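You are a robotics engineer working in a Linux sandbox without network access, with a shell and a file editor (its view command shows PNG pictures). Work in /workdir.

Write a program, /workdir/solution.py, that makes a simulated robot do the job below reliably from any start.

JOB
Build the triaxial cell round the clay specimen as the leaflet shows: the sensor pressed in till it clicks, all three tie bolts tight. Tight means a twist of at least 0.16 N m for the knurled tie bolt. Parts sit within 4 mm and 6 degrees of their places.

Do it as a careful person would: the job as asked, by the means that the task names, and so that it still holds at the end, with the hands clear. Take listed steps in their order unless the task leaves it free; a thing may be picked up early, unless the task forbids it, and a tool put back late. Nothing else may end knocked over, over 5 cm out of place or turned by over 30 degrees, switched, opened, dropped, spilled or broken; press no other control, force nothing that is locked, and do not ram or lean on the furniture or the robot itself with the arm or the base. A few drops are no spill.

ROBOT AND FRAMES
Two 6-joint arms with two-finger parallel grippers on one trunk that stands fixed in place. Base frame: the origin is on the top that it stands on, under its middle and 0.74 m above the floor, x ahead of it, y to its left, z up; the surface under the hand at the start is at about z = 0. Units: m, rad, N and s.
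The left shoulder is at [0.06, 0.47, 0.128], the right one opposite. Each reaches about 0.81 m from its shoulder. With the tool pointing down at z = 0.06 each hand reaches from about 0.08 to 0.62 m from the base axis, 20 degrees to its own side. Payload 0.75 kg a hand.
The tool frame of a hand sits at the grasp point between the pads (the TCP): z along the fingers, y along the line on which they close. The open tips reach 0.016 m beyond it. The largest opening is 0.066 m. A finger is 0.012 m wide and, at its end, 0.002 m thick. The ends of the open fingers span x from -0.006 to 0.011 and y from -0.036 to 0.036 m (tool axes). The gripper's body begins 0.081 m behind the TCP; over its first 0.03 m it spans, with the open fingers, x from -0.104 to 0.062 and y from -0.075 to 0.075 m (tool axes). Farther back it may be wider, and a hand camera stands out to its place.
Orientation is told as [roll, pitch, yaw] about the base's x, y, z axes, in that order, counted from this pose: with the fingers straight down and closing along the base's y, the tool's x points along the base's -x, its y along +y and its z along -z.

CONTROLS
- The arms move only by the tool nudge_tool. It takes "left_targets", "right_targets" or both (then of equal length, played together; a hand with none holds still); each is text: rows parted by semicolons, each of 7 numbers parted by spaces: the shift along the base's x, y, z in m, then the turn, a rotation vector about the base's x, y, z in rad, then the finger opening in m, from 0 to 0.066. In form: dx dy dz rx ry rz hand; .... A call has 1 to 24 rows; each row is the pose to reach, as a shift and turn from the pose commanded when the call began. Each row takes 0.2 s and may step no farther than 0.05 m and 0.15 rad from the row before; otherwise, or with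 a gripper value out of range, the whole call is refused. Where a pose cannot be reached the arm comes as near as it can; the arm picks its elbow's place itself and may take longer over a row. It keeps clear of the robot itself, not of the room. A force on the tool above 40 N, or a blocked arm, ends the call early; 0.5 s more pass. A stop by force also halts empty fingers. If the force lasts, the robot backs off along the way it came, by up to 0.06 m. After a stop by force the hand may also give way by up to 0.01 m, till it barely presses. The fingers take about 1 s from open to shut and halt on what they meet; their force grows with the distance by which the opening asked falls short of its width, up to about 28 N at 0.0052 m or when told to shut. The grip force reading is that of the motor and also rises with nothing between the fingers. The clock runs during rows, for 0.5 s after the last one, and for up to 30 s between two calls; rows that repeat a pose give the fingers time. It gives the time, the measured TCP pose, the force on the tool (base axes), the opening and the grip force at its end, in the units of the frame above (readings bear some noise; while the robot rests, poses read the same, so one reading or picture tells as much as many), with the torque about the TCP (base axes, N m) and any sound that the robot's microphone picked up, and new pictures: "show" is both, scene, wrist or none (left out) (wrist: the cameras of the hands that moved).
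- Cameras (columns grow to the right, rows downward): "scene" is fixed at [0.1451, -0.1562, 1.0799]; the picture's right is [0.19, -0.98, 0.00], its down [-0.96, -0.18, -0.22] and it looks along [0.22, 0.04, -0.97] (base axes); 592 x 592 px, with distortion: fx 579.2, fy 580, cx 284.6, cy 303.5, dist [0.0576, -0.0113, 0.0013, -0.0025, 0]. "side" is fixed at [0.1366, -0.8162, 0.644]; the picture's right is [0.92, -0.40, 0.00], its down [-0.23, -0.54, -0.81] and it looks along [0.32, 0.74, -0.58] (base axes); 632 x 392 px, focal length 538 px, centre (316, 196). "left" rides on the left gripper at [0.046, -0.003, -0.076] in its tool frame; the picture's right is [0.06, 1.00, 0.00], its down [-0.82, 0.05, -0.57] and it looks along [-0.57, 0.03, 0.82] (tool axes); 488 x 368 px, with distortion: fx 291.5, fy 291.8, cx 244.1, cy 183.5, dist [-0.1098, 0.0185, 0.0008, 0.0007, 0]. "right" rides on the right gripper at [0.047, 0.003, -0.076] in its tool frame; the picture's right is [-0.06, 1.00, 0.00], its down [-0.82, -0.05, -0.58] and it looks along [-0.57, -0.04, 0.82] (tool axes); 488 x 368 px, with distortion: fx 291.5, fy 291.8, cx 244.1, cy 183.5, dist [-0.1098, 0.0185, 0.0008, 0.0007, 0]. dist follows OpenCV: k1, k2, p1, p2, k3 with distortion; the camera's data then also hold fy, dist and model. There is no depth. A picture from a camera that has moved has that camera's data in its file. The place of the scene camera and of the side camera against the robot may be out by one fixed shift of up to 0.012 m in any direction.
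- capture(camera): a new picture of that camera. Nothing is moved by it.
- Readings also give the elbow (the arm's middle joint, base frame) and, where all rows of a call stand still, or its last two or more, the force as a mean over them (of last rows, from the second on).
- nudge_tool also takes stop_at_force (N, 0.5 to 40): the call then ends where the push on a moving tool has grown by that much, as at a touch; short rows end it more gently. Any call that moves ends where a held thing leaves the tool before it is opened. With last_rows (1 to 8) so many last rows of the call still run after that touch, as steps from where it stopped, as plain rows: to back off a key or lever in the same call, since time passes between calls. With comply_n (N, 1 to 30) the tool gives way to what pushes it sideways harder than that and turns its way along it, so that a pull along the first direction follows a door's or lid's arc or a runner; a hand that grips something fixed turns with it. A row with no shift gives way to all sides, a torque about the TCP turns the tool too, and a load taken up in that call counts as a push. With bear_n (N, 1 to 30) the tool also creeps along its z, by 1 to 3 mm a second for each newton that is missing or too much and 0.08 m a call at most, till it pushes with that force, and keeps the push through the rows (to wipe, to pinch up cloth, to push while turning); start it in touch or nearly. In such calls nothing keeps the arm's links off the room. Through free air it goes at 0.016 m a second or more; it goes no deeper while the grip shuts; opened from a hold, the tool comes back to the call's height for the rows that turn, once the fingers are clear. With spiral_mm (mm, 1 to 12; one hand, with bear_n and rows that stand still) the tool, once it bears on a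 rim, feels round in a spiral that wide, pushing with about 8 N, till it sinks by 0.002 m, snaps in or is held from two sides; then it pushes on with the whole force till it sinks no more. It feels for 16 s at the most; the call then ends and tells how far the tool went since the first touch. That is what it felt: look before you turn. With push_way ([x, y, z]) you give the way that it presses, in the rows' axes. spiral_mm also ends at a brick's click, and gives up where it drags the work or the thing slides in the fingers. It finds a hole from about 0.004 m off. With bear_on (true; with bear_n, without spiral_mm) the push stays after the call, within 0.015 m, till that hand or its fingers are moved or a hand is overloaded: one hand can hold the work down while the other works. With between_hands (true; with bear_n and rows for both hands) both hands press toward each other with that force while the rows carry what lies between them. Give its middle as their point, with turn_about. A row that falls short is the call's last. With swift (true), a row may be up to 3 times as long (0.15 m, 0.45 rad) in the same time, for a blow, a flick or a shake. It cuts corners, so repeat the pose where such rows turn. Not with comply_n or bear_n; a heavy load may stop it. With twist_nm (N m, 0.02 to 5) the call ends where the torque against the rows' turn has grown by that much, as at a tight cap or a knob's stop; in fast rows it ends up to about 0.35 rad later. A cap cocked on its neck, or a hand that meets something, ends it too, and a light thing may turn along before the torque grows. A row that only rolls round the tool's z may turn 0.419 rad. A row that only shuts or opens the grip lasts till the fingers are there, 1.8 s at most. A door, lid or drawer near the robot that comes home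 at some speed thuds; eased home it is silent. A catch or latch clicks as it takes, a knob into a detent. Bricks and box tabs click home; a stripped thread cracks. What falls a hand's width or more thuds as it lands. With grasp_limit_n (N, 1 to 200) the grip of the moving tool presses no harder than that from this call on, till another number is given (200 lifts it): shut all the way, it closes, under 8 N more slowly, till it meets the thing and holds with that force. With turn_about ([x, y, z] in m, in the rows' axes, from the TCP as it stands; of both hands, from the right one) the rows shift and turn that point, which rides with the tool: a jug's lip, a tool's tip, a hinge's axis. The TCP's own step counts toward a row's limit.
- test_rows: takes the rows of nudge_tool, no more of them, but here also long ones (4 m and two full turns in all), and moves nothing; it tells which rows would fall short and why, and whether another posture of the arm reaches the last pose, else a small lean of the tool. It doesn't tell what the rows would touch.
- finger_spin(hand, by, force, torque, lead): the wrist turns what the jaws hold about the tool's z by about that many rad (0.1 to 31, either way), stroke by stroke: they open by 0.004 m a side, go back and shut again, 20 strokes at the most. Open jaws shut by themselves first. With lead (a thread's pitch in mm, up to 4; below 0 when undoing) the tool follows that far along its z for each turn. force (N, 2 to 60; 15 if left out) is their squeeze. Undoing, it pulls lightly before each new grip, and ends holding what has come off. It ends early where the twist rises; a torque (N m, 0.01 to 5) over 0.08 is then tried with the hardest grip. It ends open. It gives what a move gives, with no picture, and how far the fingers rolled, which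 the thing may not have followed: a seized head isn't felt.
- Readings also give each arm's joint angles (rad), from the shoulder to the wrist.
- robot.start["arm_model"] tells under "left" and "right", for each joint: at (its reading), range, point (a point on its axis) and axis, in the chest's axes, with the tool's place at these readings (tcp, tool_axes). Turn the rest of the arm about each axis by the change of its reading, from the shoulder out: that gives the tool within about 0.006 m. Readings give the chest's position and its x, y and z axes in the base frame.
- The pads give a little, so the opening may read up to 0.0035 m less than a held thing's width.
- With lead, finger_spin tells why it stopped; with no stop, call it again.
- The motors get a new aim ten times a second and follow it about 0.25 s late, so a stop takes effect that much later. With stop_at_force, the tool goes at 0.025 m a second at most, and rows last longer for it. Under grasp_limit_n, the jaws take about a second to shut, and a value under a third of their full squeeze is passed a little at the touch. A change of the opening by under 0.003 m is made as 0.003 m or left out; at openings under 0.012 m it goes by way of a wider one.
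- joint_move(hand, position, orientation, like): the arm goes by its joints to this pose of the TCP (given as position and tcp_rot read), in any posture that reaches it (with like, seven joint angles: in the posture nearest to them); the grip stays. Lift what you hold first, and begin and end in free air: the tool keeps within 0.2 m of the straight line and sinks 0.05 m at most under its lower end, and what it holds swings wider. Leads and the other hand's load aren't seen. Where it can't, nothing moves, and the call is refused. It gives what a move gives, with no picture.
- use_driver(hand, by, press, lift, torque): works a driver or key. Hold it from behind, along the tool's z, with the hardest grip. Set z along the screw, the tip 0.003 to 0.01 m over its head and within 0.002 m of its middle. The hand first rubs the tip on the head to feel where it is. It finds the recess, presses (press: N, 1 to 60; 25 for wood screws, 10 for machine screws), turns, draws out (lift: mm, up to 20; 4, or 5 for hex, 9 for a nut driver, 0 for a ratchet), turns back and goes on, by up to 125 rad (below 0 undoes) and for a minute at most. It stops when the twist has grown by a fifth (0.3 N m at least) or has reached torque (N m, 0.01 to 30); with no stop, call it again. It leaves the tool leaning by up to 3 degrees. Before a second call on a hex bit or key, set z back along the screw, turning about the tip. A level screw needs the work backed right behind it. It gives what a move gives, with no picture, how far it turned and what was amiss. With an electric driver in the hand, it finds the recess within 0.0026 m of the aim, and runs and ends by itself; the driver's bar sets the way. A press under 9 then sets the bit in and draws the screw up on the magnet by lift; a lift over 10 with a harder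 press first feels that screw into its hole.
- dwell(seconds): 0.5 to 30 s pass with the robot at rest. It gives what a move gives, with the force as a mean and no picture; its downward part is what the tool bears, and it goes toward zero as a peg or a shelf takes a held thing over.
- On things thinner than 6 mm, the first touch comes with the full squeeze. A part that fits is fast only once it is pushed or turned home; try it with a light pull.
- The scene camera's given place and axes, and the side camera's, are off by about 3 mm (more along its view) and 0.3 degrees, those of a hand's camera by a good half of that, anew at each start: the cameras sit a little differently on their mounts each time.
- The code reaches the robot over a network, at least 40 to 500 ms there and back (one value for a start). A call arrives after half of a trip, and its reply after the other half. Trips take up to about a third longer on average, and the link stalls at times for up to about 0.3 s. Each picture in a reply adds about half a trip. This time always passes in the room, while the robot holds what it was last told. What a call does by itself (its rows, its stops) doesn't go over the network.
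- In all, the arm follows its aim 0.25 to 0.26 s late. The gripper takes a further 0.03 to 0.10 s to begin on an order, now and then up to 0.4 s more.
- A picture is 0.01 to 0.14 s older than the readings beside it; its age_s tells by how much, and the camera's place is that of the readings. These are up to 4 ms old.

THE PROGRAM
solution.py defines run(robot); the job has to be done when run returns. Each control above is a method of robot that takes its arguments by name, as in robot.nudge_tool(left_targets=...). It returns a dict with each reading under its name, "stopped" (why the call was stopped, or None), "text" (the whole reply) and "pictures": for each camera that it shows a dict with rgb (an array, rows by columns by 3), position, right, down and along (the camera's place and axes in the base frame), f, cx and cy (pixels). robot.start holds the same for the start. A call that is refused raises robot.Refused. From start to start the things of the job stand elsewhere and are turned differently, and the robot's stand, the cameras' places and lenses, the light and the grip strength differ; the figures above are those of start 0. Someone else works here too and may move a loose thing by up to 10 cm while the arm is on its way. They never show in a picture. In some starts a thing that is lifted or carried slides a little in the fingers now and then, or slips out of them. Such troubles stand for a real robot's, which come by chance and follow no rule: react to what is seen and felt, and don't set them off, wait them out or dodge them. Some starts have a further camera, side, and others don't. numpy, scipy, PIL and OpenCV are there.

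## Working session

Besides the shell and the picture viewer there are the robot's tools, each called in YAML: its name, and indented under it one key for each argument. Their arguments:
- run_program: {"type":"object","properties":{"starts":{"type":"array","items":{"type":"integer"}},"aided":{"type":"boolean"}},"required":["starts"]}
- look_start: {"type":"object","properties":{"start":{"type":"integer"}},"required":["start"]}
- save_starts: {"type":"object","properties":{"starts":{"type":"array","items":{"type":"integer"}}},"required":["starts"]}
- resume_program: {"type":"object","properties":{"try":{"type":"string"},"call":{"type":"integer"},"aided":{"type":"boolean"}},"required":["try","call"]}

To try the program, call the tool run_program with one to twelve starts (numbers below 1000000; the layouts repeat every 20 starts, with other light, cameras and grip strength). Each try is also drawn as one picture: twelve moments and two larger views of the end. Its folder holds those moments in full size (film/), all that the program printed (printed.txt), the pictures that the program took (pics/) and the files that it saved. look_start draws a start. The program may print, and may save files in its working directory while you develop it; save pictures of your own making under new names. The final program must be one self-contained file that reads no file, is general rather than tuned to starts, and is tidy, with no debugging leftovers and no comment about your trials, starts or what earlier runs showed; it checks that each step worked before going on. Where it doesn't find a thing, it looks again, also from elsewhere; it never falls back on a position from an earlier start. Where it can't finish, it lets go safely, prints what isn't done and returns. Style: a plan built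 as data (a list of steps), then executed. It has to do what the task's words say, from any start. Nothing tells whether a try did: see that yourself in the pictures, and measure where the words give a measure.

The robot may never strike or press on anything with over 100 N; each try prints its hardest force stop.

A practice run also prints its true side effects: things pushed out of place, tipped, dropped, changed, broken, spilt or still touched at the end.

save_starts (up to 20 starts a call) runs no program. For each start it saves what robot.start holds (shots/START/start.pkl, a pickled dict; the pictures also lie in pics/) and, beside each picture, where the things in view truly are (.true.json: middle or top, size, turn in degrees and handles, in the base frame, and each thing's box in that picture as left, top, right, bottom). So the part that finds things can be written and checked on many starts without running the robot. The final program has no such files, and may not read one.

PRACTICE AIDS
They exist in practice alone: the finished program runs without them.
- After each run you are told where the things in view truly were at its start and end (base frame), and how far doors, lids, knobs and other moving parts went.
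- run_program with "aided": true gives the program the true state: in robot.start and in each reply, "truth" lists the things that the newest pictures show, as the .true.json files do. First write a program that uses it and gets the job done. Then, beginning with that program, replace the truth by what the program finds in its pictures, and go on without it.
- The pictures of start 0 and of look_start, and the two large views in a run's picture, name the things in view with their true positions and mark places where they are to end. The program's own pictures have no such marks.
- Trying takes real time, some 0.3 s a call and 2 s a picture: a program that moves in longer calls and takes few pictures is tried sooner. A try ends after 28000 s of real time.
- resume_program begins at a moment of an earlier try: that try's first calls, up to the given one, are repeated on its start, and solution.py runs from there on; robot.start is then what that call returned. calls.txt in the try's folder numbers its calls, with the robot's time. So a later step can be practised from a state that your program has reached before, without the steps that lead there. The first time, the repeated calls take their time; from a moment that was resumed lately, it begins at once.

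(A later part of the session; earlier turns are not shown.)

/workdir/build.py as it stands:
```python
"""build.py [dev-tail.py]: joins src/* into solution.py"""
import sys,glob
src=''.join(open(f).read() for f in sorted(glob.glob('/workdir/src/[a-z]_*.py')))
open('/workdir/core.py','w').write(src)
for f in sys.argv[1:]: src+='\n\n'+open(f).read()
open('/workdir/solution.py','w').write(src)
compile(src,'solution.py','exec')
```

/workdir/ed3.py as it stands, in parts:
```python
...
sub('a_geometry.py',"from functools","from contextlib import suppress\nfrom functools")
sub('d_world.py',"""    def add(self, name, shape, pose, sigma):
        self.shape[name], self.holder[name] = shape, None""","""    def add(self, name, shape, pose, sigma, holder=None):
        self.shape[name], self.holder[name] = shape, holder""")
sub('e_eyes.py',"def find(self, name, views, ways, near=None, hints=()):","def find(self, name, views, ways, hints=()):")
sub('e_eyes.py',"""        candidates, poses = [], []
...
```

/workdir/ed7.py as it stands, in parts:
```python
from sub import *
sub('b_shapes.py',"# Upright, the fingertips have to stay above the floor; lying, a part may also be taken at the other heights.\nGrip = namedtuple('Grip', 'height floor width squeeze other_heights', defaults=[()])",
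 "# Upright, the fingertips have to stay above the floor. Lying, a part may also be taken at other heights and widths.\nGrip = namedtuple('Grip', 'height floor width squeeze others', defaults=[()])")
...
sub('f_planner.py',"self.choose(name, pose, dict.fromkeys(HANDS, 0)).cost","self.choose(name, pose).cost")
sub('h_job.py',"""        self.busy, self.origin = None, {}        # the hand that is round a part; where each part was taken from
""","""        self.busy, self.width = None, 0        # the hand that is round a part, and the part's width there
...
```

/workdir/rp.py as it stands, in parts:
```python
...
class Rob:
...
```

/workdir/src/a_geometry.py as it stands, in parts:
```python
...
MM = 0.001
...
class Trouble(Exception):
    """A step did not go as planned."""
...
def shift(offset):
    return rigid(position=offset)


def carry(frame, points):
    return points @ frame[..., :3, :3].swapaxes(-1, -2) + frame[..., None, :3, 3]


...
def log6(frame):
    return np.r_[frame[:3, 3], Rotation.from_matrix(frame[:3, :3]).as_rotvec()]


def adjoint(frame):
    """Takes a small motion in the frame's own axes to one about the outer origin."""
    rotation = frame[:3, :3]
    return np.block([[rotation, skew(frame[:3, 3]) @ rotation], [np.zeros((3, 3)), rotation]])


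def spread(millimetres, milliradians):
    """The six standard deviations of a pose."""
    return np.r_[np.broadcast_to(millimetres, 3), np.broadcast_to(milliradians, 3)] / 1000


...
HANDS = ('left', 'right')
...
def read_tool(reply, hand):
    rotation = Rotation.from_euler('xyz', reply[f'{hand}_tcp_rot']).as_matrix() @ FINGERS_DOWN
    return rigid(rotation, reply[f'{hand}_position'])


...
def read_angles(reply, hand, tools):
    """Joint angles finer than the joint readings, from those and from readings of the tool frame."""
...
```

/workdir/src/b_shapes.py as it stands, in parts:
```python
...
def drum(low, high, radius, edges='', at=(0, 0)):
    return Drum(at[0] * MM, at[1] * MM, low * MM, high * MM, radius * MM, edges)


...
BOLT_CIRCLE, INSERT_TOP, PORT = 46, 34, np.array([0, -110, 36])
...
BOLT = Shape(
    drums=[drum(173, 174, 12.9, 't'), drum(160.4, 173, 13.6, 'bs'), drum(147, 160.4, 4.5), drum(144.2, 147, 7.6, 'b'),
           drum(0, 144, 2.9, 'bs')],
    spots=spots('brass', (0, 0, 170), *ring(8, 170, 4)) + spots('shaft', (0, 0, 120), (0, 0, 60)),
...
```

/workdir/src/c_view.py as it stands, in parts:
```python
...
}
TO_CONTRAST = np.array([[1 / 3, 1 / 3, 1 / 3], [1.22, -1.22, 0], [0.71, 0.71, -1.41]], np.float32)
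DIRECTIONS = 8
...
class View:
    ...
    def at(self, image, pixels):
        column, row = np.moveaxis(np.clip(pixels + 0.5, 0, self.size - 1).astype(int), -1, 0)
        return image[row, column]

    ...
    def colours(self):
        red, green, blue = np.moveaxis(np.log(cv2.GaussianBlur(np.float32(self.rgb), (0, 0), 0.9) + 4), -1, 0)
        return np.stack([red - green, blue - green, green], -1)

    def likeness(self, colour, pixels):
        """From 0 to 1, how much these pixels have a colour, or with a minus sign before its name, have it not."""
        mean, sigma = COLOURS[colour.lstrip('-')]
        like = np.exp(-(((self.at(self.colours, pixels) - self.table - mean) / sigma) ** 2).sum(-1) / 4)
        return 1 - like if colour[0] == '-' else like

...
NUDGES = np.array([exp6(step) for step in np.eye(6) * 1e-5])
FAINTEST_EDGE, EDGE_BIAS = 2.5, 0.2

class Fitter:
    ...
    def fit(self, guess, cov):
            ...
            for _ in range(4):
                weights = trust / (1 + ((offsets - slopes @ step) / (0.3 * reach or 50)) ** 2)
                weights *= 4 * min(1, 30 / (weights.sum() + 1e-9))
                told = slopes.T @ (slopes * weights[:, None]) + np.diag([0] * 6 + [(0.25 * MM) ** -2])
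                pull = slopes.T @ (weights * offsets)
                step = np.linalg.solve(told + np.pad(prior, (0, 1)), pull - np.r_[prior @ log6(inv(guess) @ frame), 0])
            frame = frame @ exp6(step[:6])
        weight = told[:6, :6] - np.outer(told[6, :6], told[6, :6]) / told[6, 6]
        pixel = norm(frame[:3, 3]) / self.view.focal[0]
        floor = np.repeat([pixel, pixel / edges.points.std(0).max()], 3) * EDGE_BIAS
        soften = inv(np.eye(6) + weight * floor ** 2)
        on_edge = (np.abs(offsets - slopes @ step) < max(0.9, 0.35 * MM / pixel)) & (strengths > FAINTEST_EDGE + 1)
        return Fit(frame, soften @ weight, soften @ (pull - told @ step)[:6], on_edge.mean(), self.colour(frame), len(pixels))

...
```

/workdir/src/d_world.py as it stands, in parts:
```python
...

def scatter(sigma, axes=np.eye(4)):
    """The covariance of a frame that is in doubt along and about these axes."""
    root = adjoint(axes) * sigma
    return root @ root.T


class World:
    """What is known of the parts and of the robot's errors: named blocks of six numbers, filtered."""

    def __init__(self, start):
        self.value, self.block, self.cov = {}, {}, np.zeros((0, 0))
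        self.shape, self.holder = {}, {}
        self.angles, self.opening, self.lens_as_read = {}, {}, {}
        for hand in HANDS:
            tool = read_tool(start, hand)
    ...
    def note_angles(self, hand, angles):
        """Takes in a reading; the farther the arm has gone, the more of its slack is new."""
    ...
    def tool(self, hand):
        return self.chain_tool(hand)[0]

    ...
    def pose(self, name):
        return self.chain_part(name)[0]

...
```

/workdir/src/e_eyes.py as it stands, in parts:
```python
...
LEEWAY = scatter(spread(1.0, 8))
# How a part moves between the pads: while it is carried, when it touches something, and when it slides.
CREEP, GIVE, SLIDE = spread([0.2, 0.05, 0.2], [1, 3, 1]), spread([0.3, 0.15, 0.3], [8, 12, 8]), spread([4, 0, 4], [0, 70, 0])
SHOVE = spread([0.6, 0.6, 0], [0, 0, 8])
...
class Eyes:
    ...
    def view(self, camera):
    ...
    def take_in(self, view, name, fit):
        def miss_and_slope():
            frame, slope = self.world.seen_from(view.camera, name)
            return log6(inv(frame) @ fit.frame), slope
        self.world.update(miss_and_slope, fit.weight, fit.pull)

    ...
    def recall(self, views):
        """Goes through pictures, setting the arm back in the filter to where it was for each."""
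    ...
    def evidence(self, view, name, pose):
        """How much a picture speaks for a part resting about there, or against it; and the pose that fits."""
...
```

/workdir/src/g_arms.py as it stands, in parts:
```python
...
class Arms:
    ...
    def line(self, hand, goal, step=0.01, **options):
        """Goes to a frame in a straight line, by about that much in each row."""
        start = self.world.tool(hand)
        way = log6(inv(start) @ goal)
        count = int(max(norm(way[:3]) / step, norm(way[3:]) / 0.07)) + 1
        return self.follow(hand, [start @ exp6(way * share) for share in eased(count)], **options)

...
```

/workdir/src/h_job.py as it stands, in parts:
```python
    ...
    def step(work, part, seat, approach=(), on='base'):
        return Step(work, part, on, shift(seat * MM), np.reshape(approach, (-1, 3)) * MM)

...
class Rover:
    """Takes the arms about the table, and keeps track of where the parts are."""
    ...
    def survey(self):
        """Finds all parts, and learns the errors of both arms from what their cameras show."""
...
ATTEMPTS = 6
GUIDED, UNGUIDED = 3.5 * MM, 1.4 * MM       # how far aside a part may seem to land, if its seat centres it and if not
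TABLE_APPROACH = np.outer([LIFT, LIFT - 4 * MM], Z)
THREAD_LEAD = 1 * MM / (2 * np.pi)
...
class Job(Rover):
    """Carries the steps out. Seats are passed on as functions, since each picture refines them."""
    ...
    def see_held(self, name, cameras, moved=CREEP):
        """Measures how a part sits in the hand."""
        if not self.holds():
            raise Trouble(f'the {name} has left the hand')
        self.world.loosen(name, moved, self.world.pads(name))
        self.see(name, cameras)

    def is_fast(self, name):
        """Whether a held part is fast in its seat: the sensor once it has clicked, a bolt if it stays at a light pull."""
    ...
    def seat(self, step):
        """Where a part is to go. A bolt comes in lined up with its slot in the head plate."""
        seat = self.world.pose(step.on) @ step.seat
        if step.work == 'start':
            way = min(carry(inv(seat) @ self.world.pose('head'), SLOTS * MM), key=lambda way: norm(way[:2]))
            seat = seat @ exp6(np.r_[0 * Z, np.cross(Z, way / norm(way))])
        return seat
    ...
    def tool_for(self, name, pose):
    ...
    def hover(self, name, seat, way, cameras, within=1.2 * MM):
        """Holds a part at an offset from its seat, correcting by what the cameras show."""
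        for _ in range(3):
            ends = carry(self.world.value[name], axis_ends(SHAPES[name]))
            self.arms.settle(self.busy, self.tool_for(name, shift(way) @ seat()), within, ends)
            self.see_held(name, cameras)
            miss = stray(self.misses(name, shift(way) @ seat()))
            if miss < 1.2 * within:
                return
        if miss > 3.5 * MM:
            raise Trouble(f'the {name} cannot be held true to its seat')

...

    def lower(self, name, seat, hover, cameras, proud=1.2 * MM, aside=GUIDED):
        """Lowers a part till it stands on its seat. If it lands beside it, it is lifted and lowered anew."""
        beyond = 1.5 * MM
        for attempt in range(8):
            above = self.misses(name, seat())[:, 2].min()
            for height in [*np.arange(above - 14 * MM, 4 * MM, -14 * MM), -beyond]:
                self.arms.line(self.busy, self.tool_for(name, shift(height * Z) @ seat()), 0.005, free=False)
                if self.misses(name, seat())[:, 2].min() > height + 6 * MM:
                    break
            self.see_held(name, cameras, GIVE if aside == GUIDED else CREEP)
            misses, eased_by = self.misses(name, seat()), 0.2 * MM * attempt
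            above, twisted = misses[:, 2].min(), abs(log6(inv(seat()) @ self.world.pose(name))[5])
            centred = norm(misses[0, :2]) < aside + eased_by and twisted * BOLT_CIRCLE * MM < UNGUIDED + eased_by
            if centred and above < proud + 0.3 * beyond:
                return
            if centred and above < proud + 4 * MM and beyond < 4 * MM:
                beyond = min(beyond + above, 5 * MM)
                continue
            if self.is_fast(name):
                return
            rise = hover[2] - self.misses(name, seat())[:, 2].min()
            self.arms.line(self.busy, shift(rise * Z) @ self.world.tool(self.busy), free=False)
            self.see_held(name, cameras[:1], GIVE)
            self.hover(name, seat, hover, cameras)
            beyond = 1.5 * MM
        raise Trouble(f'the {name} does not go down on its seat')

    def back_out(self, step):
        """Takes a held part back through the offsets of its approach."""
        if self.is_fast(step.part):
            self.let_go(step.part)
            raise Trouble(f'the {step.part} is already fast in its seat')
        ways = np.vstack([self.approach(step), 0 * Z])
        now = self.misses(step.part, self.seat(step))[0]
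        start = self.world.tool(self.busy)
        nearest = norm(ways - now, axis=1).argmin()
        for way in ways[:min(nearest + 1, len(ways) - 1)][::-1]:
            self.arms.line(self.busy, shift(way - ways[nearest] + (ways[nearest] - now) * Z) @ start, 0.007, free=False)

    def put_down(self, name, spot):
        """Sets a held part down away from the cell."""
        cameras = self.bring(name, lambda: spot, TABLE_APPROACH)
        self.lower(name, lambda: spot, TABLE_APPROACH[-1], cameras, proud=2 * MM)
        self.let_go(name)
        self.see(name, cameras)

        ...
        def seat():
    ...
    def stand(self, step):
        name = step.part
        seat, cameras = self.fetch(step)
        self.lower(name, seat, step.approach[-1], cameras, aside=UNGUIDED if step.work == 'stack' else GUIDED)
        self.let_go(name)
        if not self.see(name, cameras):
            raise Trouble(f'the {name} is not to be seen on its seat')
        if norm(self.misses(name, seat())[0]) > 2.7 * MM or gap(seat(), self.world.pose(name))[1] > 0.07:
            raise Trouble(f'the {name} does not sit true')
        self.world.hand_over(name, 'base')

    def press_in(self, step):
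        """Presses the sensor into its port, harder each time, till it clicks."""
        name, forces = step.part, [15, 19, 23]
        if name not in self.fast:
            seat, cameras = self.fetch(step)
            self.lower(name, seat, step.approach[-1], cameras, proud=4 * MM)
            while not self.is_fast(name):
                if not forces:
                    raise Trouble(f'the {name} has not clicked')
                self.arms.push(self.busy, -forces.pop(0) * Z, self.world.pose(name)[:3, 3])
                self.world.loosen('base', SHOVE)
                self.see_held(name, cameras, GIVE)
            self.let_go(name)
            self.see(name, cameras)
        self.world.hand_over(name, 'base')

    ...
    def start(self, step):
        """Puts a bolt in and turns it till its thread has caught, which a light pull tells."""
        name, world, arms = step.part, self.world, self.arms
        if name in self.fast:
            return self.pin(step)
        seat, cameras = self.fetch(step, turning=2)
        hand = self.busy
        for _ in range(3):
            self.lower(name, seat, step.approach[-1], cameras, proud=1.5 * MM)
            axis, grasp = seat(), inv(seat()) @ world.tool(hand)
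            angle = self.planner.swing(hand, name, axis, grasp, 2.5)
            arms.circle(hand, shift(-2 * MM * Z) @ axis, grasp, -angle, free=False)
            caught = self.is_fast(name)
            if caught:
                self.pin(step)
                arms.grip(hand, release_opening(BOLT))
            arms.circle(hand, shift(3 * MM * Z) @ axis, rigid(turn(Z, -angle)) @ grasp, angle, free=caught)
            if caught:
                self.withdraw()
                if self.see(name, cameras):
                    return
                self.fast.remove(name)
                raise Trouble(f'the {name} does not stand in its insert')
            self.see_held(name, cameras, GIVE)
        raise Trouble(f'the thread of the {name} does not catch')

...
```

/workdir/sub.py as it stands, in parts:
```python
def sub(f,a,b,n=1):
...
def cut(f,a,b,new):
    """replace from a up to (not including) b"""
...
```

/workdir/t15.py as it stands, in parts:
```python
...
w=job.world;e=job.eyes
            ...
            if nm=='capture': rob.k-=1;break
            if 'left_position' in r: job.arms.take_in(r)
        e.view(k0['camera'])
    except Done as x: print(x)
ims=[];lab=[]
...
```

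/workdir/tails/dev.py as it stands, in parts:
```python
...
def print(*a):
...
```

```bash
cd /workdir && python3 - <<'E'
s=open('t15.py').read()
s=s.replace("if 'left_position' in r: job.arms.take_in(r)","""if 'left_position' in r:
                job.arms.reply=r
                for h in HANDS: w.note_angles(h,read_angles(r,h,[read_tool(r,h)]))""")
open('t15.py','w').write(s)
E
python3 t15.py
```

```text
{'base': array([227.2,  -8.3,   0. ]), 'stone 1': array([356., -74.,   0.]), 'clay': array([391., 255.,   0.]), 'stone 2': array([335., 400.,   0.]), 'cap': array([427., 318.,   0.]), 'tube': array([ 474., -128.,    0.]), 'head': array([495., 111.,   0.]), 'ram': array([ 549., -123.,    0.]), 'sensor': array([ 351., -260.,   12.]), 'bolt 1': array([ 506., -246.,    8.]), 'bolt 2': array([ 505., -326.,    8.]), 'bolt 3': array([ 505., -406.,    8.])}
search stone 2 45
x
[342.2 409.3  -0. ] [364.9 -64.    0. ]
7 scene sup 0.76 col 0.95 n 21 d 1.25 0.24 [-0.009999999776482582, 0.009999999776482582, 0.3199999928474426] [255 252 228]
20 left sup 0.90 col 0.12 n 48 d 0.33 -0.15 [-0.05000000074505806, 0.11999999731779099, 0.12999999523162842] [255 255 255]
28 right sup 0.76 col 0.91 n 21 d 0.74 0.00 [0.0, 0.009999999776482582, 0.27000001072883606] [251 245 224]
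34 right sup 0.76 col 0.95 n 25 d 0.66 0.00 [0.009999999776482582, -0.0, 0.23999999463558197] [238 231 208]
45 right sup 0.76 col 0.96 n 17 d 0.70 0.00 [0.009999999776482582, 0.0, 0.25] [245 237 215]
47 left sup 0.84 col 0.13 n 43 d 0.37 -0.15 [-0.05000000074505806, 0.12999999523162842, 0.1599999964237213] [255 254 255]
```

```bash
cd /workdir && cat t14.py && python3 t14.py 025 | head -c 5000; grep -n "def spread" -A6 src/a_geometry.py; grep -n "def adjoint" -A8 src/a_geometry.py; cat sub.py
```

```text
import re,glob,sys,numpy as np
np.set_printoptions(precision=1,suppress=True,linewidth=200)
R={}
for f in sorted(sum([glob.glob(f'runs/{p}_*/dev.txt') for p in sys.argv[1:]],[])):
    for blk in re.split(r'(?=STEP )',open(f).read()):
        m=re.match(r'STEP (\d+)',blk)
        if not m or 'LOWER' not in blk: continue
        k=int(m[1]);pre,post=blk.rsplit('LOWER',1) if k==0 else blk.split('LOWER',1)
        num=lambda s:np.array(s.split(),float)
        o0=re.findall(r'offset [a-z 0-9]*\[([^]]*)\]',pre)[-1];first=post.split('look')[0];mv=re.findall(r'miss \[([^]]*)\]',first)[-1];o1=re.findall(r'offset [a-z 0-9]*\[([^]]*)\]',post)
        n=len(re.findall('offset',post.split('grip')[0]));fin=re.findall(r'offset [a-z 0-9]*\[([^]]*)\]',post)[-1]
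        R.setdefault(k,[]).append(np.r_[num(o0),num(mv),num(o1[0]),num(fin),n])
for k,r in sorted(R.items()):
    r=np.array(r);lat=lambda i:np.hypot(r[:,i],r[:,i+1]);q=lambda x:np.percentile(x,[10,50,90,100])
    print(k,len(r),'hover',q(lat(0)),'movemiss',q(lat(3)),'z',q(r[:,5]),'land',q(lat(6)),'z',q(r[:,8]),'final',q(lat(9)),'retry %.2f'%(r[:,12]>1).mean())
r=np.vstack([R[k] for k in (1,2,3,4)])
for lo,hi in((-9,.7),(.7,1.5),(1.5,2.2),(2.2,9)):
    s=r[(r[:,5]>=lo)&(r[:,5]<hi)];print(lo,hi,len(s),np.sqrt((s[:,3:5]**2).sum(1).mean()).round(2),s[:,3:5].mean(0),'land',np.sqrt((s[:,6:8]**2).sum(1).mean()).round(2),'z',s[:,8].mean().round(1))
0 11 hover [0.4 0.6 1.2 1.2] movemiss [0.4 1.1 1.8 2.8] z [ 2.6  3.  11.  11.4] land [0.3 0.7 1.4 3. ] z [ 1.5  1.6  9.5 10.7] final [0.4 0.7 1.2 1.3] retry 1.00
1 11 hover [0.4 0.6 1.2 1.2] movemiss [0.3 0.8 2.1 3.1] z [1.6 1.9 3.1 3.7] land [0.4 0.7 2.3 3. ] z [0.  0.3 1.7 2.2] final [0.3 0.9 1.9 2.1] retry 0.36
2 11 hover [0.5 0.8 1.1 1.2] movemiss [0.5 1.2 1.3 1.8] z [0.6 1.1 1.6 1.9] land [0.7 0.8 1.4 1.5] z [-0.4 -0.2  0.   0.2] final [0.4 0.9 1.5 1.5] retry 0.18
3 11 hover [0.4 0.7 1.1 1.1] movemiss [0.9 1.4 2.  2.1] z [1.3 1.7 2.  2.5] land [0.8 1.7 2.1 2.2] z [-0.1  0.   0.6  1. ] final [0.4 0.8 1.3 1.7] retry 0.64
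4 11 hover [0.4 0.6 1.1 1.3] movemiss [0.5 0.9 1.2 1.4] z [0.3 1.7 2.4 2.9] land [0.4 1.2 1.8 1.9] z [-1.1  0.   0.3  1.4] final [0.5 0.9 2.2 2.4] retry 0.36
5 11 hover [0.4 0.7 1.2 1.3] movemiss [0.4 0.9 1.5 1.8] z [1.8 2.2 2.6 2.8] land [0.3 0.7 1.2 1.8] z [0.4 0.5 0.7 0.8] final [0.3 0.7 2.5 2.7] retry 0.00
6 11 hover [0.3 1.  1.2 1.3] movemiss [0.1 0.6 1.2 1.5] z [2.  2.3 2.6 2.7] land [0.2 0.8 1.2 1.4] z [0.5 0.7 1.1 1.1] final [0.2 0.5 1.1 1.4] retry 0.09
7 11 hover [0.3 0.6 0.9 1.1] movemiss [0.2 0.6 0.9 2. ] z [2.1 2.4 2.7 3. ] land [0.4 0.8 2.7 4.2] z [0.5 0.8 1.1 1.7] final [0.  0.1 0.1 0.4] retry 0.09
8 10 hover [0.4 0.6 1.  1.2] movemiss [0.2 0.7 1.8 2.2] z [2.2 2.4 2.9 5.2] land [0.1 1.2 4.5 6.4] z [0.6 0.9 1.3 4.3] final [0.1 0.1 0.2 0.2] retry 0.20
9 10 hover [0.5 0.7 1.1 1.2] movemiss [0.4 0.9 1.5 2. ] z [2.2 2.6 3.  3.1] land [0.2 0.8 1.6 2.9] z [0.5 0.8 1.3 1.5] final [0.  0.1 0.3 0.9] retry 0.00
13 10 hover [0.3 0.5 0.8 1.3] movemiss [0.2 0.4 0.8 0.8] z [1.2 2.  2.3 2.8] land [0.2 0.3 0.5 0.5] z [-0.4  0.3  0.5  0.5] final [0.3 0.5 0.8 0.9] retry 0.00
-9 0.7 5 0.8 [-0.1 -0.5] land 0.84 z -0.7
0.7 1.5 12 1.29 [ 0.1 -0.1] land 1.31 z -0.2
1.5 2.2 18 1.16 [ 0.2 -0. ] land 1.3 z 0.1
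2.2 9 9 1.39 [ 0.3 -0.1] land 1.56 z 1.0
66:def spread(millimetres, milliradians):
67-    """The six standard deviations of a pose."""
68-    return np.r_[np.broadcast_to(millimetres, 3), np.broadcast_to(milliradians, 3)] / 1000
69-
70-
71-def wrap(angle, period=2 * np.pi):
72-    return (angle + period / 2) % period - period / 2
60:def adjoint(frame):
61-    """Takes a small motion in the frame's own axes to one about the outer origin."""
62-    rotation = frame[:3, :3]
63-    return np.block([[rotation, skew(frame[:3, 3]) @ rotation], [np.zeros((3, 3)), rotation]])
64-
65-
66-def spread(millimetres, milliradians):
67-    """The six standard deviations of a pose."""
68-    return np.r_[np.broadcast_to(millimetres, 3), np.broadcast_to(milliradians, 3)] / 1000
def sub(f,a,b,n=1):
    f='/workdir/src/'+f if not f.startswith('/') else f
    s=open(f).read();assert s.count(a)==n,(f,a,s.count(a));open(f,'w').write(s.replace(a,b))
def cut(f,a,b,new):
    """replace from a up to (not including) b"""
    f='/workdir/src/'+f if not f.startswith('/') else f
    s=open(f).read();assert s.count(a)==1,(f,a,s.count(a));i=s.index(a);j=s.index(b,i) if b else len(s);open(f,'w').write(s[:i]+new+s[j:])
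```

```bash
cd /workdir && cp -r src old/src_025 && python3 - <<'E'
from sub import *
# scatter moves to the geometry
cut('d_world.py','def scatter(','class World','')
sub('a_geometry.py','def wrap(','''def scatter(sigma, axes=np.eye(4)):
    """The covariance of a frame that is in doubt along and about these axes."""
    root = adjoint(axes) * sigma
    return root @ root.T


def wrap(''')
# bolt
sub('b_shapes.py',"""[drum(173, 174, 12.9, 't'), drum(160.4, 173, 13.6, 'bs'), drum(147, 160.4, 4.5), drum(144.2, 147, 7.6, 'b'),
           drum(0, 144, 2.9, 'bs')]""","""[drum(172.65, 174, 12.9, 't'), drum(160.7, 172.65, 13.45, 'tbs'), drum(147, 160.7, 4.5),
           drum(144, 147, 7.75, 'b'), drum(0, 144, 3, 'bs')]""")
sub('c_view.py',"""        pixel = norm(frame[:3, 3]) / self.view.focal[0]
        floor = np.repeat([pixel, pixel / edges.points.std(0).max()], 3) * EDGE_BIAS
        soften = inv(np.eye(6) + weight * floor ** 2)
""","""        middle = edges.points.mean(0)
        pixel = norm(carry(frame, middle)) / self.view.focal[0]
        bias = np.hypot(EDGE_BIAS * pixel, SHAPE_ERROR)
        soften = inv(np.eye(6) + weight @ scatter(np.repeat([bias, bias / edges.points.std(0).max()], 3), shift(middle)))
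""")
sub('c_view.py',"FAINTEST_EDGE, EDGE_BIAS = 2.5, 0.2","FAINTEST_EDGE, EDGE_BIAS, SHAPE_ERROR = 2.5, 0.2, 0.12 * MM")
# clipped colours
sub('c_view.py',"TO_CONTRAST =","TO_RATIOS, WHITE = np.array([[1, -1, 0], [0, -1, 1], [0, 1, 0]], np.float32), np.log(255 + 4)\nTO_CONTRAST =")
sub('c_view.py',"""        red, green, blue = np.moveaxis(np.log(cv2.GaussianBlur(np.float32(self.rgb), (0, 0), 0.9) + 4), -1, 0)
        return np.stack([red - green, blue - green, green], -1)
""","""        return np.log(cv2.GaussianBlur(np.float32(self.rgb), (0, 0), 0.9) + 4) @ TO_RATIOS.T
""")
sub('c_view.py',"""        like = np.exp(-(((self.at(self.colours, pixels) - self.table - mean) / sigma) ** 2).sum(-1) / 4)
""","""        clipped = TO_RATIOS @ np.minimum(inv(TO_RATIOS) @ (self.table + mean), WHITE)
        like = np.exp(-(((self.at(self.colours, pixels) - clipped) / sigma) ** 2).sum(-1) / 4)
""")
sub('e_eyes.py',"spread([0.2, 0.05, 0.2], [1, 3, 1])","spread([0.2, 0.05, 0.2], [1, 1.5, 1])")
sub('e_eyes.py',"# How a part moves between the pads: while it is carried, when it touches something, and when it slides.","# How a part moves between the pads: from one look to the next, when it is lifted or pressed, and when it slides.")
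# landings
sub('h_job.py',"""GUIDED, UNGUIDED = 3.5 * MM, 1.4 * MM       # how far aside a part may seem to land, if its seat centres it and if not
""","""# How far past its seat a part is aimed, and how far aside and above it may then seem to be. A seat that centres the
# part allows more; a part of the stack is only just set down, so as not to drag those below it.
Landing = namedtuple('Landing', 'beyond aside proud')
LANDINGS = {work: Landing(*np.array(millimetres) * MM) for work, millimetres in {
    'stack': (-0.5, 1.3, 1.7), 'fit': (1.5, 5, 1.2), 'press in': (1.5, 3.5, 4), 'start': (1.5, 5, 1.5),
    'put down': (1.5, 5, 2)}.items()}
""")
cut('h_job.py',"    def lower(","    def back_out(",'''    def lower(self, name, seat, hover, cameras, work):
        """Lowers a part till it stands on its seat. If it lands beside it, it is lifted and lowered anew."""
        beyond, aside, proud = LANDINGS[work]
        for attempt in range(8):
            above = self.misses(name, seat())[:, 2].min()
            for height in [*np.arange(above - 14 * MM, 4 * MM, -14 * MM), -beyond]:
                self.arms.line(self.busy, self.tool_for(name, shift(height * Z) @ seat()), 0.005, free=False)
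                if self.misses(name, seat())[:, 2].min() > height + 6 * MM:
                    break
            self.see_held(name, cameras)
            misses, eased_by = self.misses(name, seat()), 0.15 * MM * attempt
            above, twisted = misses[:, 2].min(), abs(log6(inv(seat()) @ self.world.pose(name))[5])
            centred = norm(misses[0, :2]) < aside + eased_by and twisted * BOLT_CIRCLE < 1.4 + eased_by / MM
            if centred and above < proud + 0.3 * beyond:
                return
            if centred and above < proud + 4 * MM and beyond < 4 * MM:
                beyond = min(beyond + above - proud / 2, 5 * MM)
                continue
            if self.is_fast(name):
                return
            rise = hover[2] - self.misses(name, seat())[:, 2].min()
            self.arms.line(self.busy, shift(rise * Z) @ self.world.tool(self.busy), free=False)
            self.hover(name, seat, hover, cameras)
            beyond = LANDINGS[work].beyond
        raise Trouble(f'the {name} does not go down on its seat')

''')
sub('h_job.py',"cameras, proud=2 * MM)","cameras, 'put down')")
sub('h_job.py',"cameras, aside=UNGUIDED if step.work == 'stack' else GUIDED)","cameras, step.work)")
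sub('h_job.py',"cameras, proud=4 * MM)","cameras, step.work)")
sub('h_job.py',"cameras, proud=1.5 * MM)","cameras, step.work)")
sub('h_job.py',"""            self.see_held(name, cameras, GIVE)
        raise Trouble(f'the thread""","""            self.see_held(name, cameras)
        raise Trouble(f'the thread""")
E
grep -n "^def inv\|inv =\|import" src/a_geometry.py; grep -n "def inv" -A6 src/a_geometry.py; cat mk; grep -n "lower\|GUIDED" *.py | grep -v "^core\|^solution" | head
```

```text
7:import itertools
8:from collections import Counter, namedtuple
9:from contextlib import suppress
10:from functools import cache, cached_property
12:import cv2
13:import numpy as np
14:from numpy.linalg import inv, norm
15:from scipy.spatial.distance import cdist
16:from scipy.spatial.transform import Rotation
119:def inverse(tools):
119:def inverse(tools):
120-    """The joint angles for tool frames given from the shoulder; too far ones come out stretched."""
121-    wrist = tools[..., :3, 3] - HAND_LENGTH * tools[..., :3, 2]
122-    upper = norm(UPPER_ARM)
123-    bend = np.arccos(np.clip(((wrist ** 2).sum(-1) - upper ** 2 - FOREARM ** 2) / (2 * upper * FOREARM), -1, 1))
124-    waist, elbow = bearing(wrist), bend + STRETCHED
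125-    shoulder = (np.arctan2(norm(wrist[..., :2], axis=-1), wrist[..., 2]) - STRETCHED
#!/bin/bash
# ./mk "dict(...)" [tail]
echo "CFG = ${1:-dict()}" > tails/cfg.py; python3 build.py tails/log.py tails/cfg.py tails/dev.py $2
ed4.py:16:        self.lower(name, seat, step.approach[-1], cameras)
```

```bash
cd /workdir && python3 build.py && python3 rp.py 025_start215 | head -c 3000; cat tails/dev.py; cat t12.py | head -40
```

```text
7 find leaflet 1 (array([630.9,  -5.7,   0. ]), array([nan, nan, nan, nan]))
7 find base 1 (array([243.5,  -1.3,  -0. ]), array([16.3,  7.1, -0. , -0.7]))
7 find rack 1 (array([ 516.4, -314.4,   -0. ]), array([nan, nan, nan, nan]))
7 find head 1 (array([507.1, 119.6,  -0. ]), array([12.1,  8.6, -0. , -0. ]))
7 find clay 1 (array([403.3, 262.4,  -0. ]), array([12.3,  7.4, -0. ,  0. ]))
7 find sensor 1 (array([ 362.5, -248.5,   11.8]), array([11.5, 11.5, -0.2, -1.9]))
7 find stone 1 1 (array([369.2, -64.1,  -0. ]), array([13.2,  9.9, -0. ,  0. ]))
7 find stone 2 1 (array([348.1, 407.6,  -0. ]), array([13.1,  7.6, -0. ,  0. ]))
7 find cap 1 (array([439.1, 326. ,  -0. ]), array([12.1,  8. , -0. ,  0. ]))
45 find tube 17 (array([ 481.6, -117.5,   -0. ]), array([ 7.6, 10.5, -0. ,  0. ]))
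45 find ram 17 (array([ 555.3, -112.1,   -0. ]), array([ 6.3, 10.9, -0. ,  0. ]))
diverged at 49: nudge_tool vs capture
import os as _os, traceback as _tb, sys as _sys
np.set_printoptions(precision=1, suppress=True, linewidth=200)
_OUT = open('dev.txt', 'w')
def P(*a):
    _print(*a, file=_OUT, flush=True)
_print = print
def print(*a):
    _print(*a); P('!!!', *a)
def lean(frame): return np.arccos(np.clip(frame[2, 2], -1, 1))
def _wrap(cls, name, after=None, before=None):
    f = getattr(cls, name)
    def g(self, *a, **k):
        if before: before(self, *a, **k)
        r = f(self, *a, **k)
        if after: after(self, r, *a, **k)
        return r
    setattr(cls, name, g)
_LOOKS = []
def _look(self, view, camera):
    n = self.arms.robot.n
    _LOOKS.append((n, camera, dict(view.seen), {k: self.world.seen_from(camera, k)[0] for k in self.world.shape}, _pk.dumps(self._before)))
    bad = [k for k, s in view.seen.items() if s is False]
    P(f'  {n} look {camera} ok:', ''.join(k[0] + k[-1] + ' ' for k, s in view.seen.items() if s), 'BAD' * bool(bad), *bad)
_v = Eyes.view
def _view(self, camera):
    v = _v(self, camera); self._before = dict(self.world.__dict__, shape=list(self.world.shape), value=dict(self.world.value), cov=self.world.cov.astype(np.float32), angles=dict(self.world.angles), holder=dict(self.world.holder)); return v
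Eyes.view = _view
_wrap(Eyes, 'look', _look)
def _follow(self, r, hand, tools, free=True, **k):
    tools = self.world.tools_at(hand, tools)
    d = (self.world.tool(hand) - tools[-1])[:3, 3] * 1000
    P(f'  {self.robot.n} move {hand[0]} {len(tools)} rows t={self.reply["time_s"]:.0f} miss', d, *(['tz %.2f' % self.reply[hand + '_wrist_torque'][2]] if k.get('free') is False or not free else []), r or '', *[l for l in self.reply['text'].split('\n') if 'heard' in l])
_wrap(Arms, 'drive', _follow)
_wrap(Arms, 'grip', lambda self, r, hand, opening, **k: P(f'  {self.robot.n} grip {hand[0]} {opening*1000:.0f} ->', self.reply[hand + '_opening'] * 1000, self.reply[hand + '_gripper_force'], r or ''))
_wrap(Arms, 'circle', before=lambda self, hand, axis, grasp, angle, *a, **k: P('     circle %.2f' % angle, k.get('twist_nm', '')))
def _see(self, r, name, cameras):
    st = self._step; pose = self.world.pose(name)
    P('     offset', name, self.misses(name, self.seat(st))[0] * 1000, 'lean %.1f' % np.degrees(lean(pose)), '' if r else 'UNSEEN')
_wrap(Job, 'see', _see)
_wrap(Job, 'reach_for', before=lambda self, name, choice: P('TAKE', name, choice.hand, 'cost %.1f o%.0f' % (choice.cost, choice.opening * 1000), np.degrees(to_polar(choice.hand, self.world.pose(name) @ choice.grasp)[3:5])))
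_wrap(Job, 'take', lambda self, r, step, choice: P('     in hand vs plan', log6(choice.grasp @ self.world.value[step.part]) * 1000))
_wrap(Planner, 'choose_for_turning', lambda self, r, *a: P('     ARC %.2f' % r[1]))
_wrap(Job, 'lower', before=lambda self, *a, **k: P('     LOWER'))
_wrap(Job, 'find_again', lambda self, r, name, *a: P('     FOUND', name, self.world.pose(name)[:3, 3] * 1000, 'lean %.0f' % np.degrees(lean(self.world.pose(name)))), lambda self, name, *a: print('find again', name, self.arms.robot.n))
def _save(job, robot, k):
    _pk.dump((k, {**job.world.__dict__, 'shape': list(job.world.shape)}, {a: b for a, b in job.arms.__dict__.items() if a not in ('robot', 'world', 'reply')},
              {a: b for a, b in job.eyes.__dict__.items() if a not in ('arms', 'world', '_before')}, {a: b for a, b in job.__dict__.items() if a not in ('arms', 'world', 'eyes', 'planner', 'works', '_step')}), open(f'state_{robot.n}.pkl', 'wb'))
def _restore(robot, path):
    k, w, a, e, j = _pk.load(open(path, 'rb'))
    class _R: start = robot.start
    _W = World.__init__; World.__init__ = lambda s, start: s.__dict__.update(w, shape={n: SHAPES[n] for n in w['shape']})
    job = Job(robot); World.__init__ = _W
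    job.arms.__dict__.update(a); job.eyes.__dict__.update(e); job.__dict__.update(j)
    robot.n = int(path.split('_')[-1][:-4])
    return job, k
def run(robot):
    robot = Logged(robot); cfg = CFG; calls = []
    try:
        if 'state' in cfg:
            job, first = _restore(robot, '/workdir/runs/' + cfg['state'])
        else:
            job, first = Job(robot), 0
            job.survey()
        for k, st in list(enumerate(plan()))[first:cfg.get('last', 99)]:
            job.arms.call('dwell', seconds=0.5); _save(job, robot, k); job._step = st
            P('STEP', k, st.work, st.part, 'call', robot.n, 'cpu %.0f' % _time.process_time(), 'mem', __import__('resource').getrusage(0).ru_maxrss // 1024); calls.append(robot.n)
            if not job.carry_out(st):
                print('GAVE UP', st.work, st.part); break
        for hand in HANDS: job.park(hand)
        job.arms.call('dwell', seconds=0.5); _save(job, robot, k + 1)
        P('END', {n: (inv(job.world.pose('base')) @ job.world.pose(n))[:3, 3] * 1000 for n in job.world.shape if job.world.holder[n]})
    except Exception:
        print(_tb.format_exc()[-600:])
    finally:
        _print('calls', *calls, robot.n)
        robot.dump(); _pk.dump(_LOOKS, open('looks.pkl', 'wb'))
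from dv import *
import sys
# per grasp of a bolt: own-camera views with the shaft in sight, and those with it hidden
G=[]
for s in (204,206,207,208,209,211,212,213,216,217,218):
    run='025_start%d'%s;K=looks(run);by={}
    for n,ent in K.items():
        d=pickle.loads(ent[3])
        for b in ('bolt 1','bolt 2','bolt 3'):
            if d['holder'].get(b)==ent[0]: by.setdefault(b,[]).append(n)
    for b in list(by)[:2]:
        ns=by[b][:8];g=[]
        for n in [ns[0],ns[1]]+ns[4:7]:
            w,e,v=relook(K[n]);v.edge_maps;v.__dict__.pop('colours',None);g.append((run,n,v,e.screens(v,b),K[ns[1]][2][b],w.pads(b)))
        G.append(g)
def shape(p):
    r0,z1,r1,z2,z3,r3,rs=p
    return BOLT._replace(drums=[drum(z1,174,r0,'t'),drum(z2,z1,r1,'tbs'),drum(147,z2,4.5),drum(z3,147,r3,'b'),drum(0,144,rs,'bs')])
def score(sh):
    out=[]
    for g in G:
      for run,n,v,sc,fr,pads in g[:2]:
        F=Fitter(v,sh,sc);F.colour=lambda f:1;f=F.fit(fr,scatter(spread(.7,5),pads))
        ed=F.visible(f.frame);px,nm,_=F.drawn(f.frame,ed);o,st=v.nearest_edges(px,nm,2)
        out.append(np.mean((st>3.5)*np.exp(-(o/0.9)**2)))
    return np.mean(out)
def bias(sh):
    B=[]
    for g in G:
        fits=[]
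        for k,(run,n,v,sc,fr,pads) in enumerate(g):
            F=Fitter(v,sh,sc);F.colour=lambda f:1;fits.append(F.fit(fr,scatter(spread([2,.3,2],[5,40,5]),pads)+LEEWAY).frame)
        B.append([log6(inv(pads)@inv(fits[0])@f@pads)[4]*1000 for f in fits[1:]])
    B=np.array(B);print(B.T.round());print('rms',np.sqrt((B**2).mean(0)))
print(len(G),'old',score(BOLT),flush=True);bias(BOLT)
p=np.array([12.9,172.8,13.6,160.4,144.2,7.6,2.9]);best=score(shape(p));print(best,flush=True)
for st in (0.3,0.15):
    for i in range(len(p)):
        for d in (st,-st):
            while True:
```

```bash
cd /workdir && cat > t16.py <<'E'
from rp import *
run='025_start215';rob=Rob(run);job=Job(rob)
s=Rover.search
def search(self,name,views,*a):
    print('search',name,rob.n,[round(self.eyes.evidence(v,name,self.world.pose(name))[0],2) for v in self.eyes.recall(views)])
    s(self,name,views,*a);print('ok',rob.n)
Rover.search=search
try: job.survey()
except (Done,Trouble) as e: print(e)
import re
R={}
for d in sorted(glob.glob('runs/0[12]*_start*')):
    s=int(d.split('start')[1])
    if s in R: continue
    try: R[s]=[np.median(cv2.imread(f'{d}/pics/000_{c}.png').reshape(-1,3),0)[1] for c in('scene','left','right')]
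    except Exception: pass
A=np.array(list(R.values()));print(len(A),np.percentile(A,[0,10,50,90,100],axis=0).T, R[215])
E
python3 t16.py
```

```text
search stone 2 45 [np.float64(0.25), 0, 0, 0, 0, 0, np.float64(0.42), 0, 0, 0, 0, 0, 0, 0, 0, 0, 0]
ok 47
search ram 47 [0, 0, 0, 0, np.float64(0.34), 0, 0, 0, 0, 0, 0, 0, np.float64(0.42), 0, 0, 0, 0, 0]
diverged at 49: nudge_tool vs capture
49 [[142.  152.8 169.  194.2 206. ]
 [132.  144.8 160.  175.  184. ]
 [119.  130.8 153.  185.6 212. ]] [np.float64(188.0), np.float64(181.0), np.float64(176.0)]
```

```bash
cd /workdir && head -c 600 sim.py; tail -12 sim.py
```

```text
"""offline kinematic run of the whole plan: sim.py layouts..."""
from dv import *
import sys,types
def fake(i,verbose=False):
    st=pickle.load(open(f'shots/{i}/start.pkl','rb'));job=Job(types.SimpleNamespace(start=st));w,arms=job.world,job.arms
    TP=true_poses(truth(i));job.miss=[n for n in SHAPES if n not in TP];job.out=[];job.rows=0;job.lowest=9
    for n,M in TP.items(): w.add(n,SHAPES[n],M,spread(.01,.01))
    def drive(hand,readings,free=True):
        job.rows+=len(readings)+7;job.lowest=min(job.lowest,readings[:,2].min()-STRETCHED)
        if arms.jaws[hand]: w.opening[hand]=arms.ja    job=fake(i);t=time.time();job.step=plan()[0]
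    for h in HANDS: job.park(h)
    for s in plan()[:int(os.environ.get('N',99))]:
        job.step=s;job.out.append('|'+s.part[:2])
        if s.part in job.miss:
            job.world.add(s.part,SHAPES[s.part],(job.world.value['head'] if s.on=='head' else np.eye(4))@s.seat,spread(.01,.01),'base');job.out.append('?');continue
        try: job.works[s.work](s)
        except Trouble as e:
            job.out.append('TROUBLE '+str(e));break
    else:
        for h in HANDS: job.park(h)
    print(i,'cpu%.0f rows%.0fs bend%.2f'%(time.time()-t,job.rows*.2,job.lowest),' '.join(job.out),flush=True)
```

```bash
cd /workdir && timeout 400 python3 sim.py 12 15 2>&1 | tail -5; ./mk "dict(cap=4000)"; tail -c 300 solution.py; ls runs | tail -3; df -h /workdir | tail -1
```

```text
12 cpu40 rows1393s bend0.44 |se R2.7/o45/t-15 |st R1.3/o57/t15 |cl R0.3/o57/t15 |st L1.8/o57/t30 |ca R1.1/o57/t7 |tu L1.7/o66/t37 |he L1.3/o50/t30 |bo R1.9/o49/t15 arc1.7 |bo R1.3/o49/t15 arc2.5 |bo R0.9/o49/t7 arc2.5 |bo R2.7/o41/t22 arc2.7 |bo R2.0/o41/t7 arc3.2 |bo R1.3/o41/t-8 arc5.7 |ra R0.7/o42/t15
15 cpu39 rows1396s bend0.43 |se R1.8/o45/t-30 |st R1.1/o57/t7 |cl L0.2/o57/t7 |st L1.2/o57/t7 |ca L1.2/o57/t7 |tu R0.8/o66/t22 |he L0.7/o50/t15 |bo R2.0/o49/t22 arc2.5 |bo R1.6/o49/t22 arc2.4 |bo R1.0/o49/t7 arc2.5 |bo L2.4/o41/t23 arc2.6 |bo L1.4/o41/t-15 arc5.8 |bo R1.3/o41/t-8 arc5.7 |ra R0.9/o42/t22
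', {n: (inv(job.world.pose('base')) @ job.world.pose(n))[:3, 3] * 1000 for n in job.world.shape if job.world.holder[n]})
    except Exception:
        print(_tb.format_exc()[-600:])
    finally:
        _print('calls', *calls, robot.n)
        robot.dump(); _pk.dump(_LOOKS, open('looks.pkl', 'wb'))
025_start216
025_start217
025_start218
/dev/vda        252G  7.1G   75G   9% /
```

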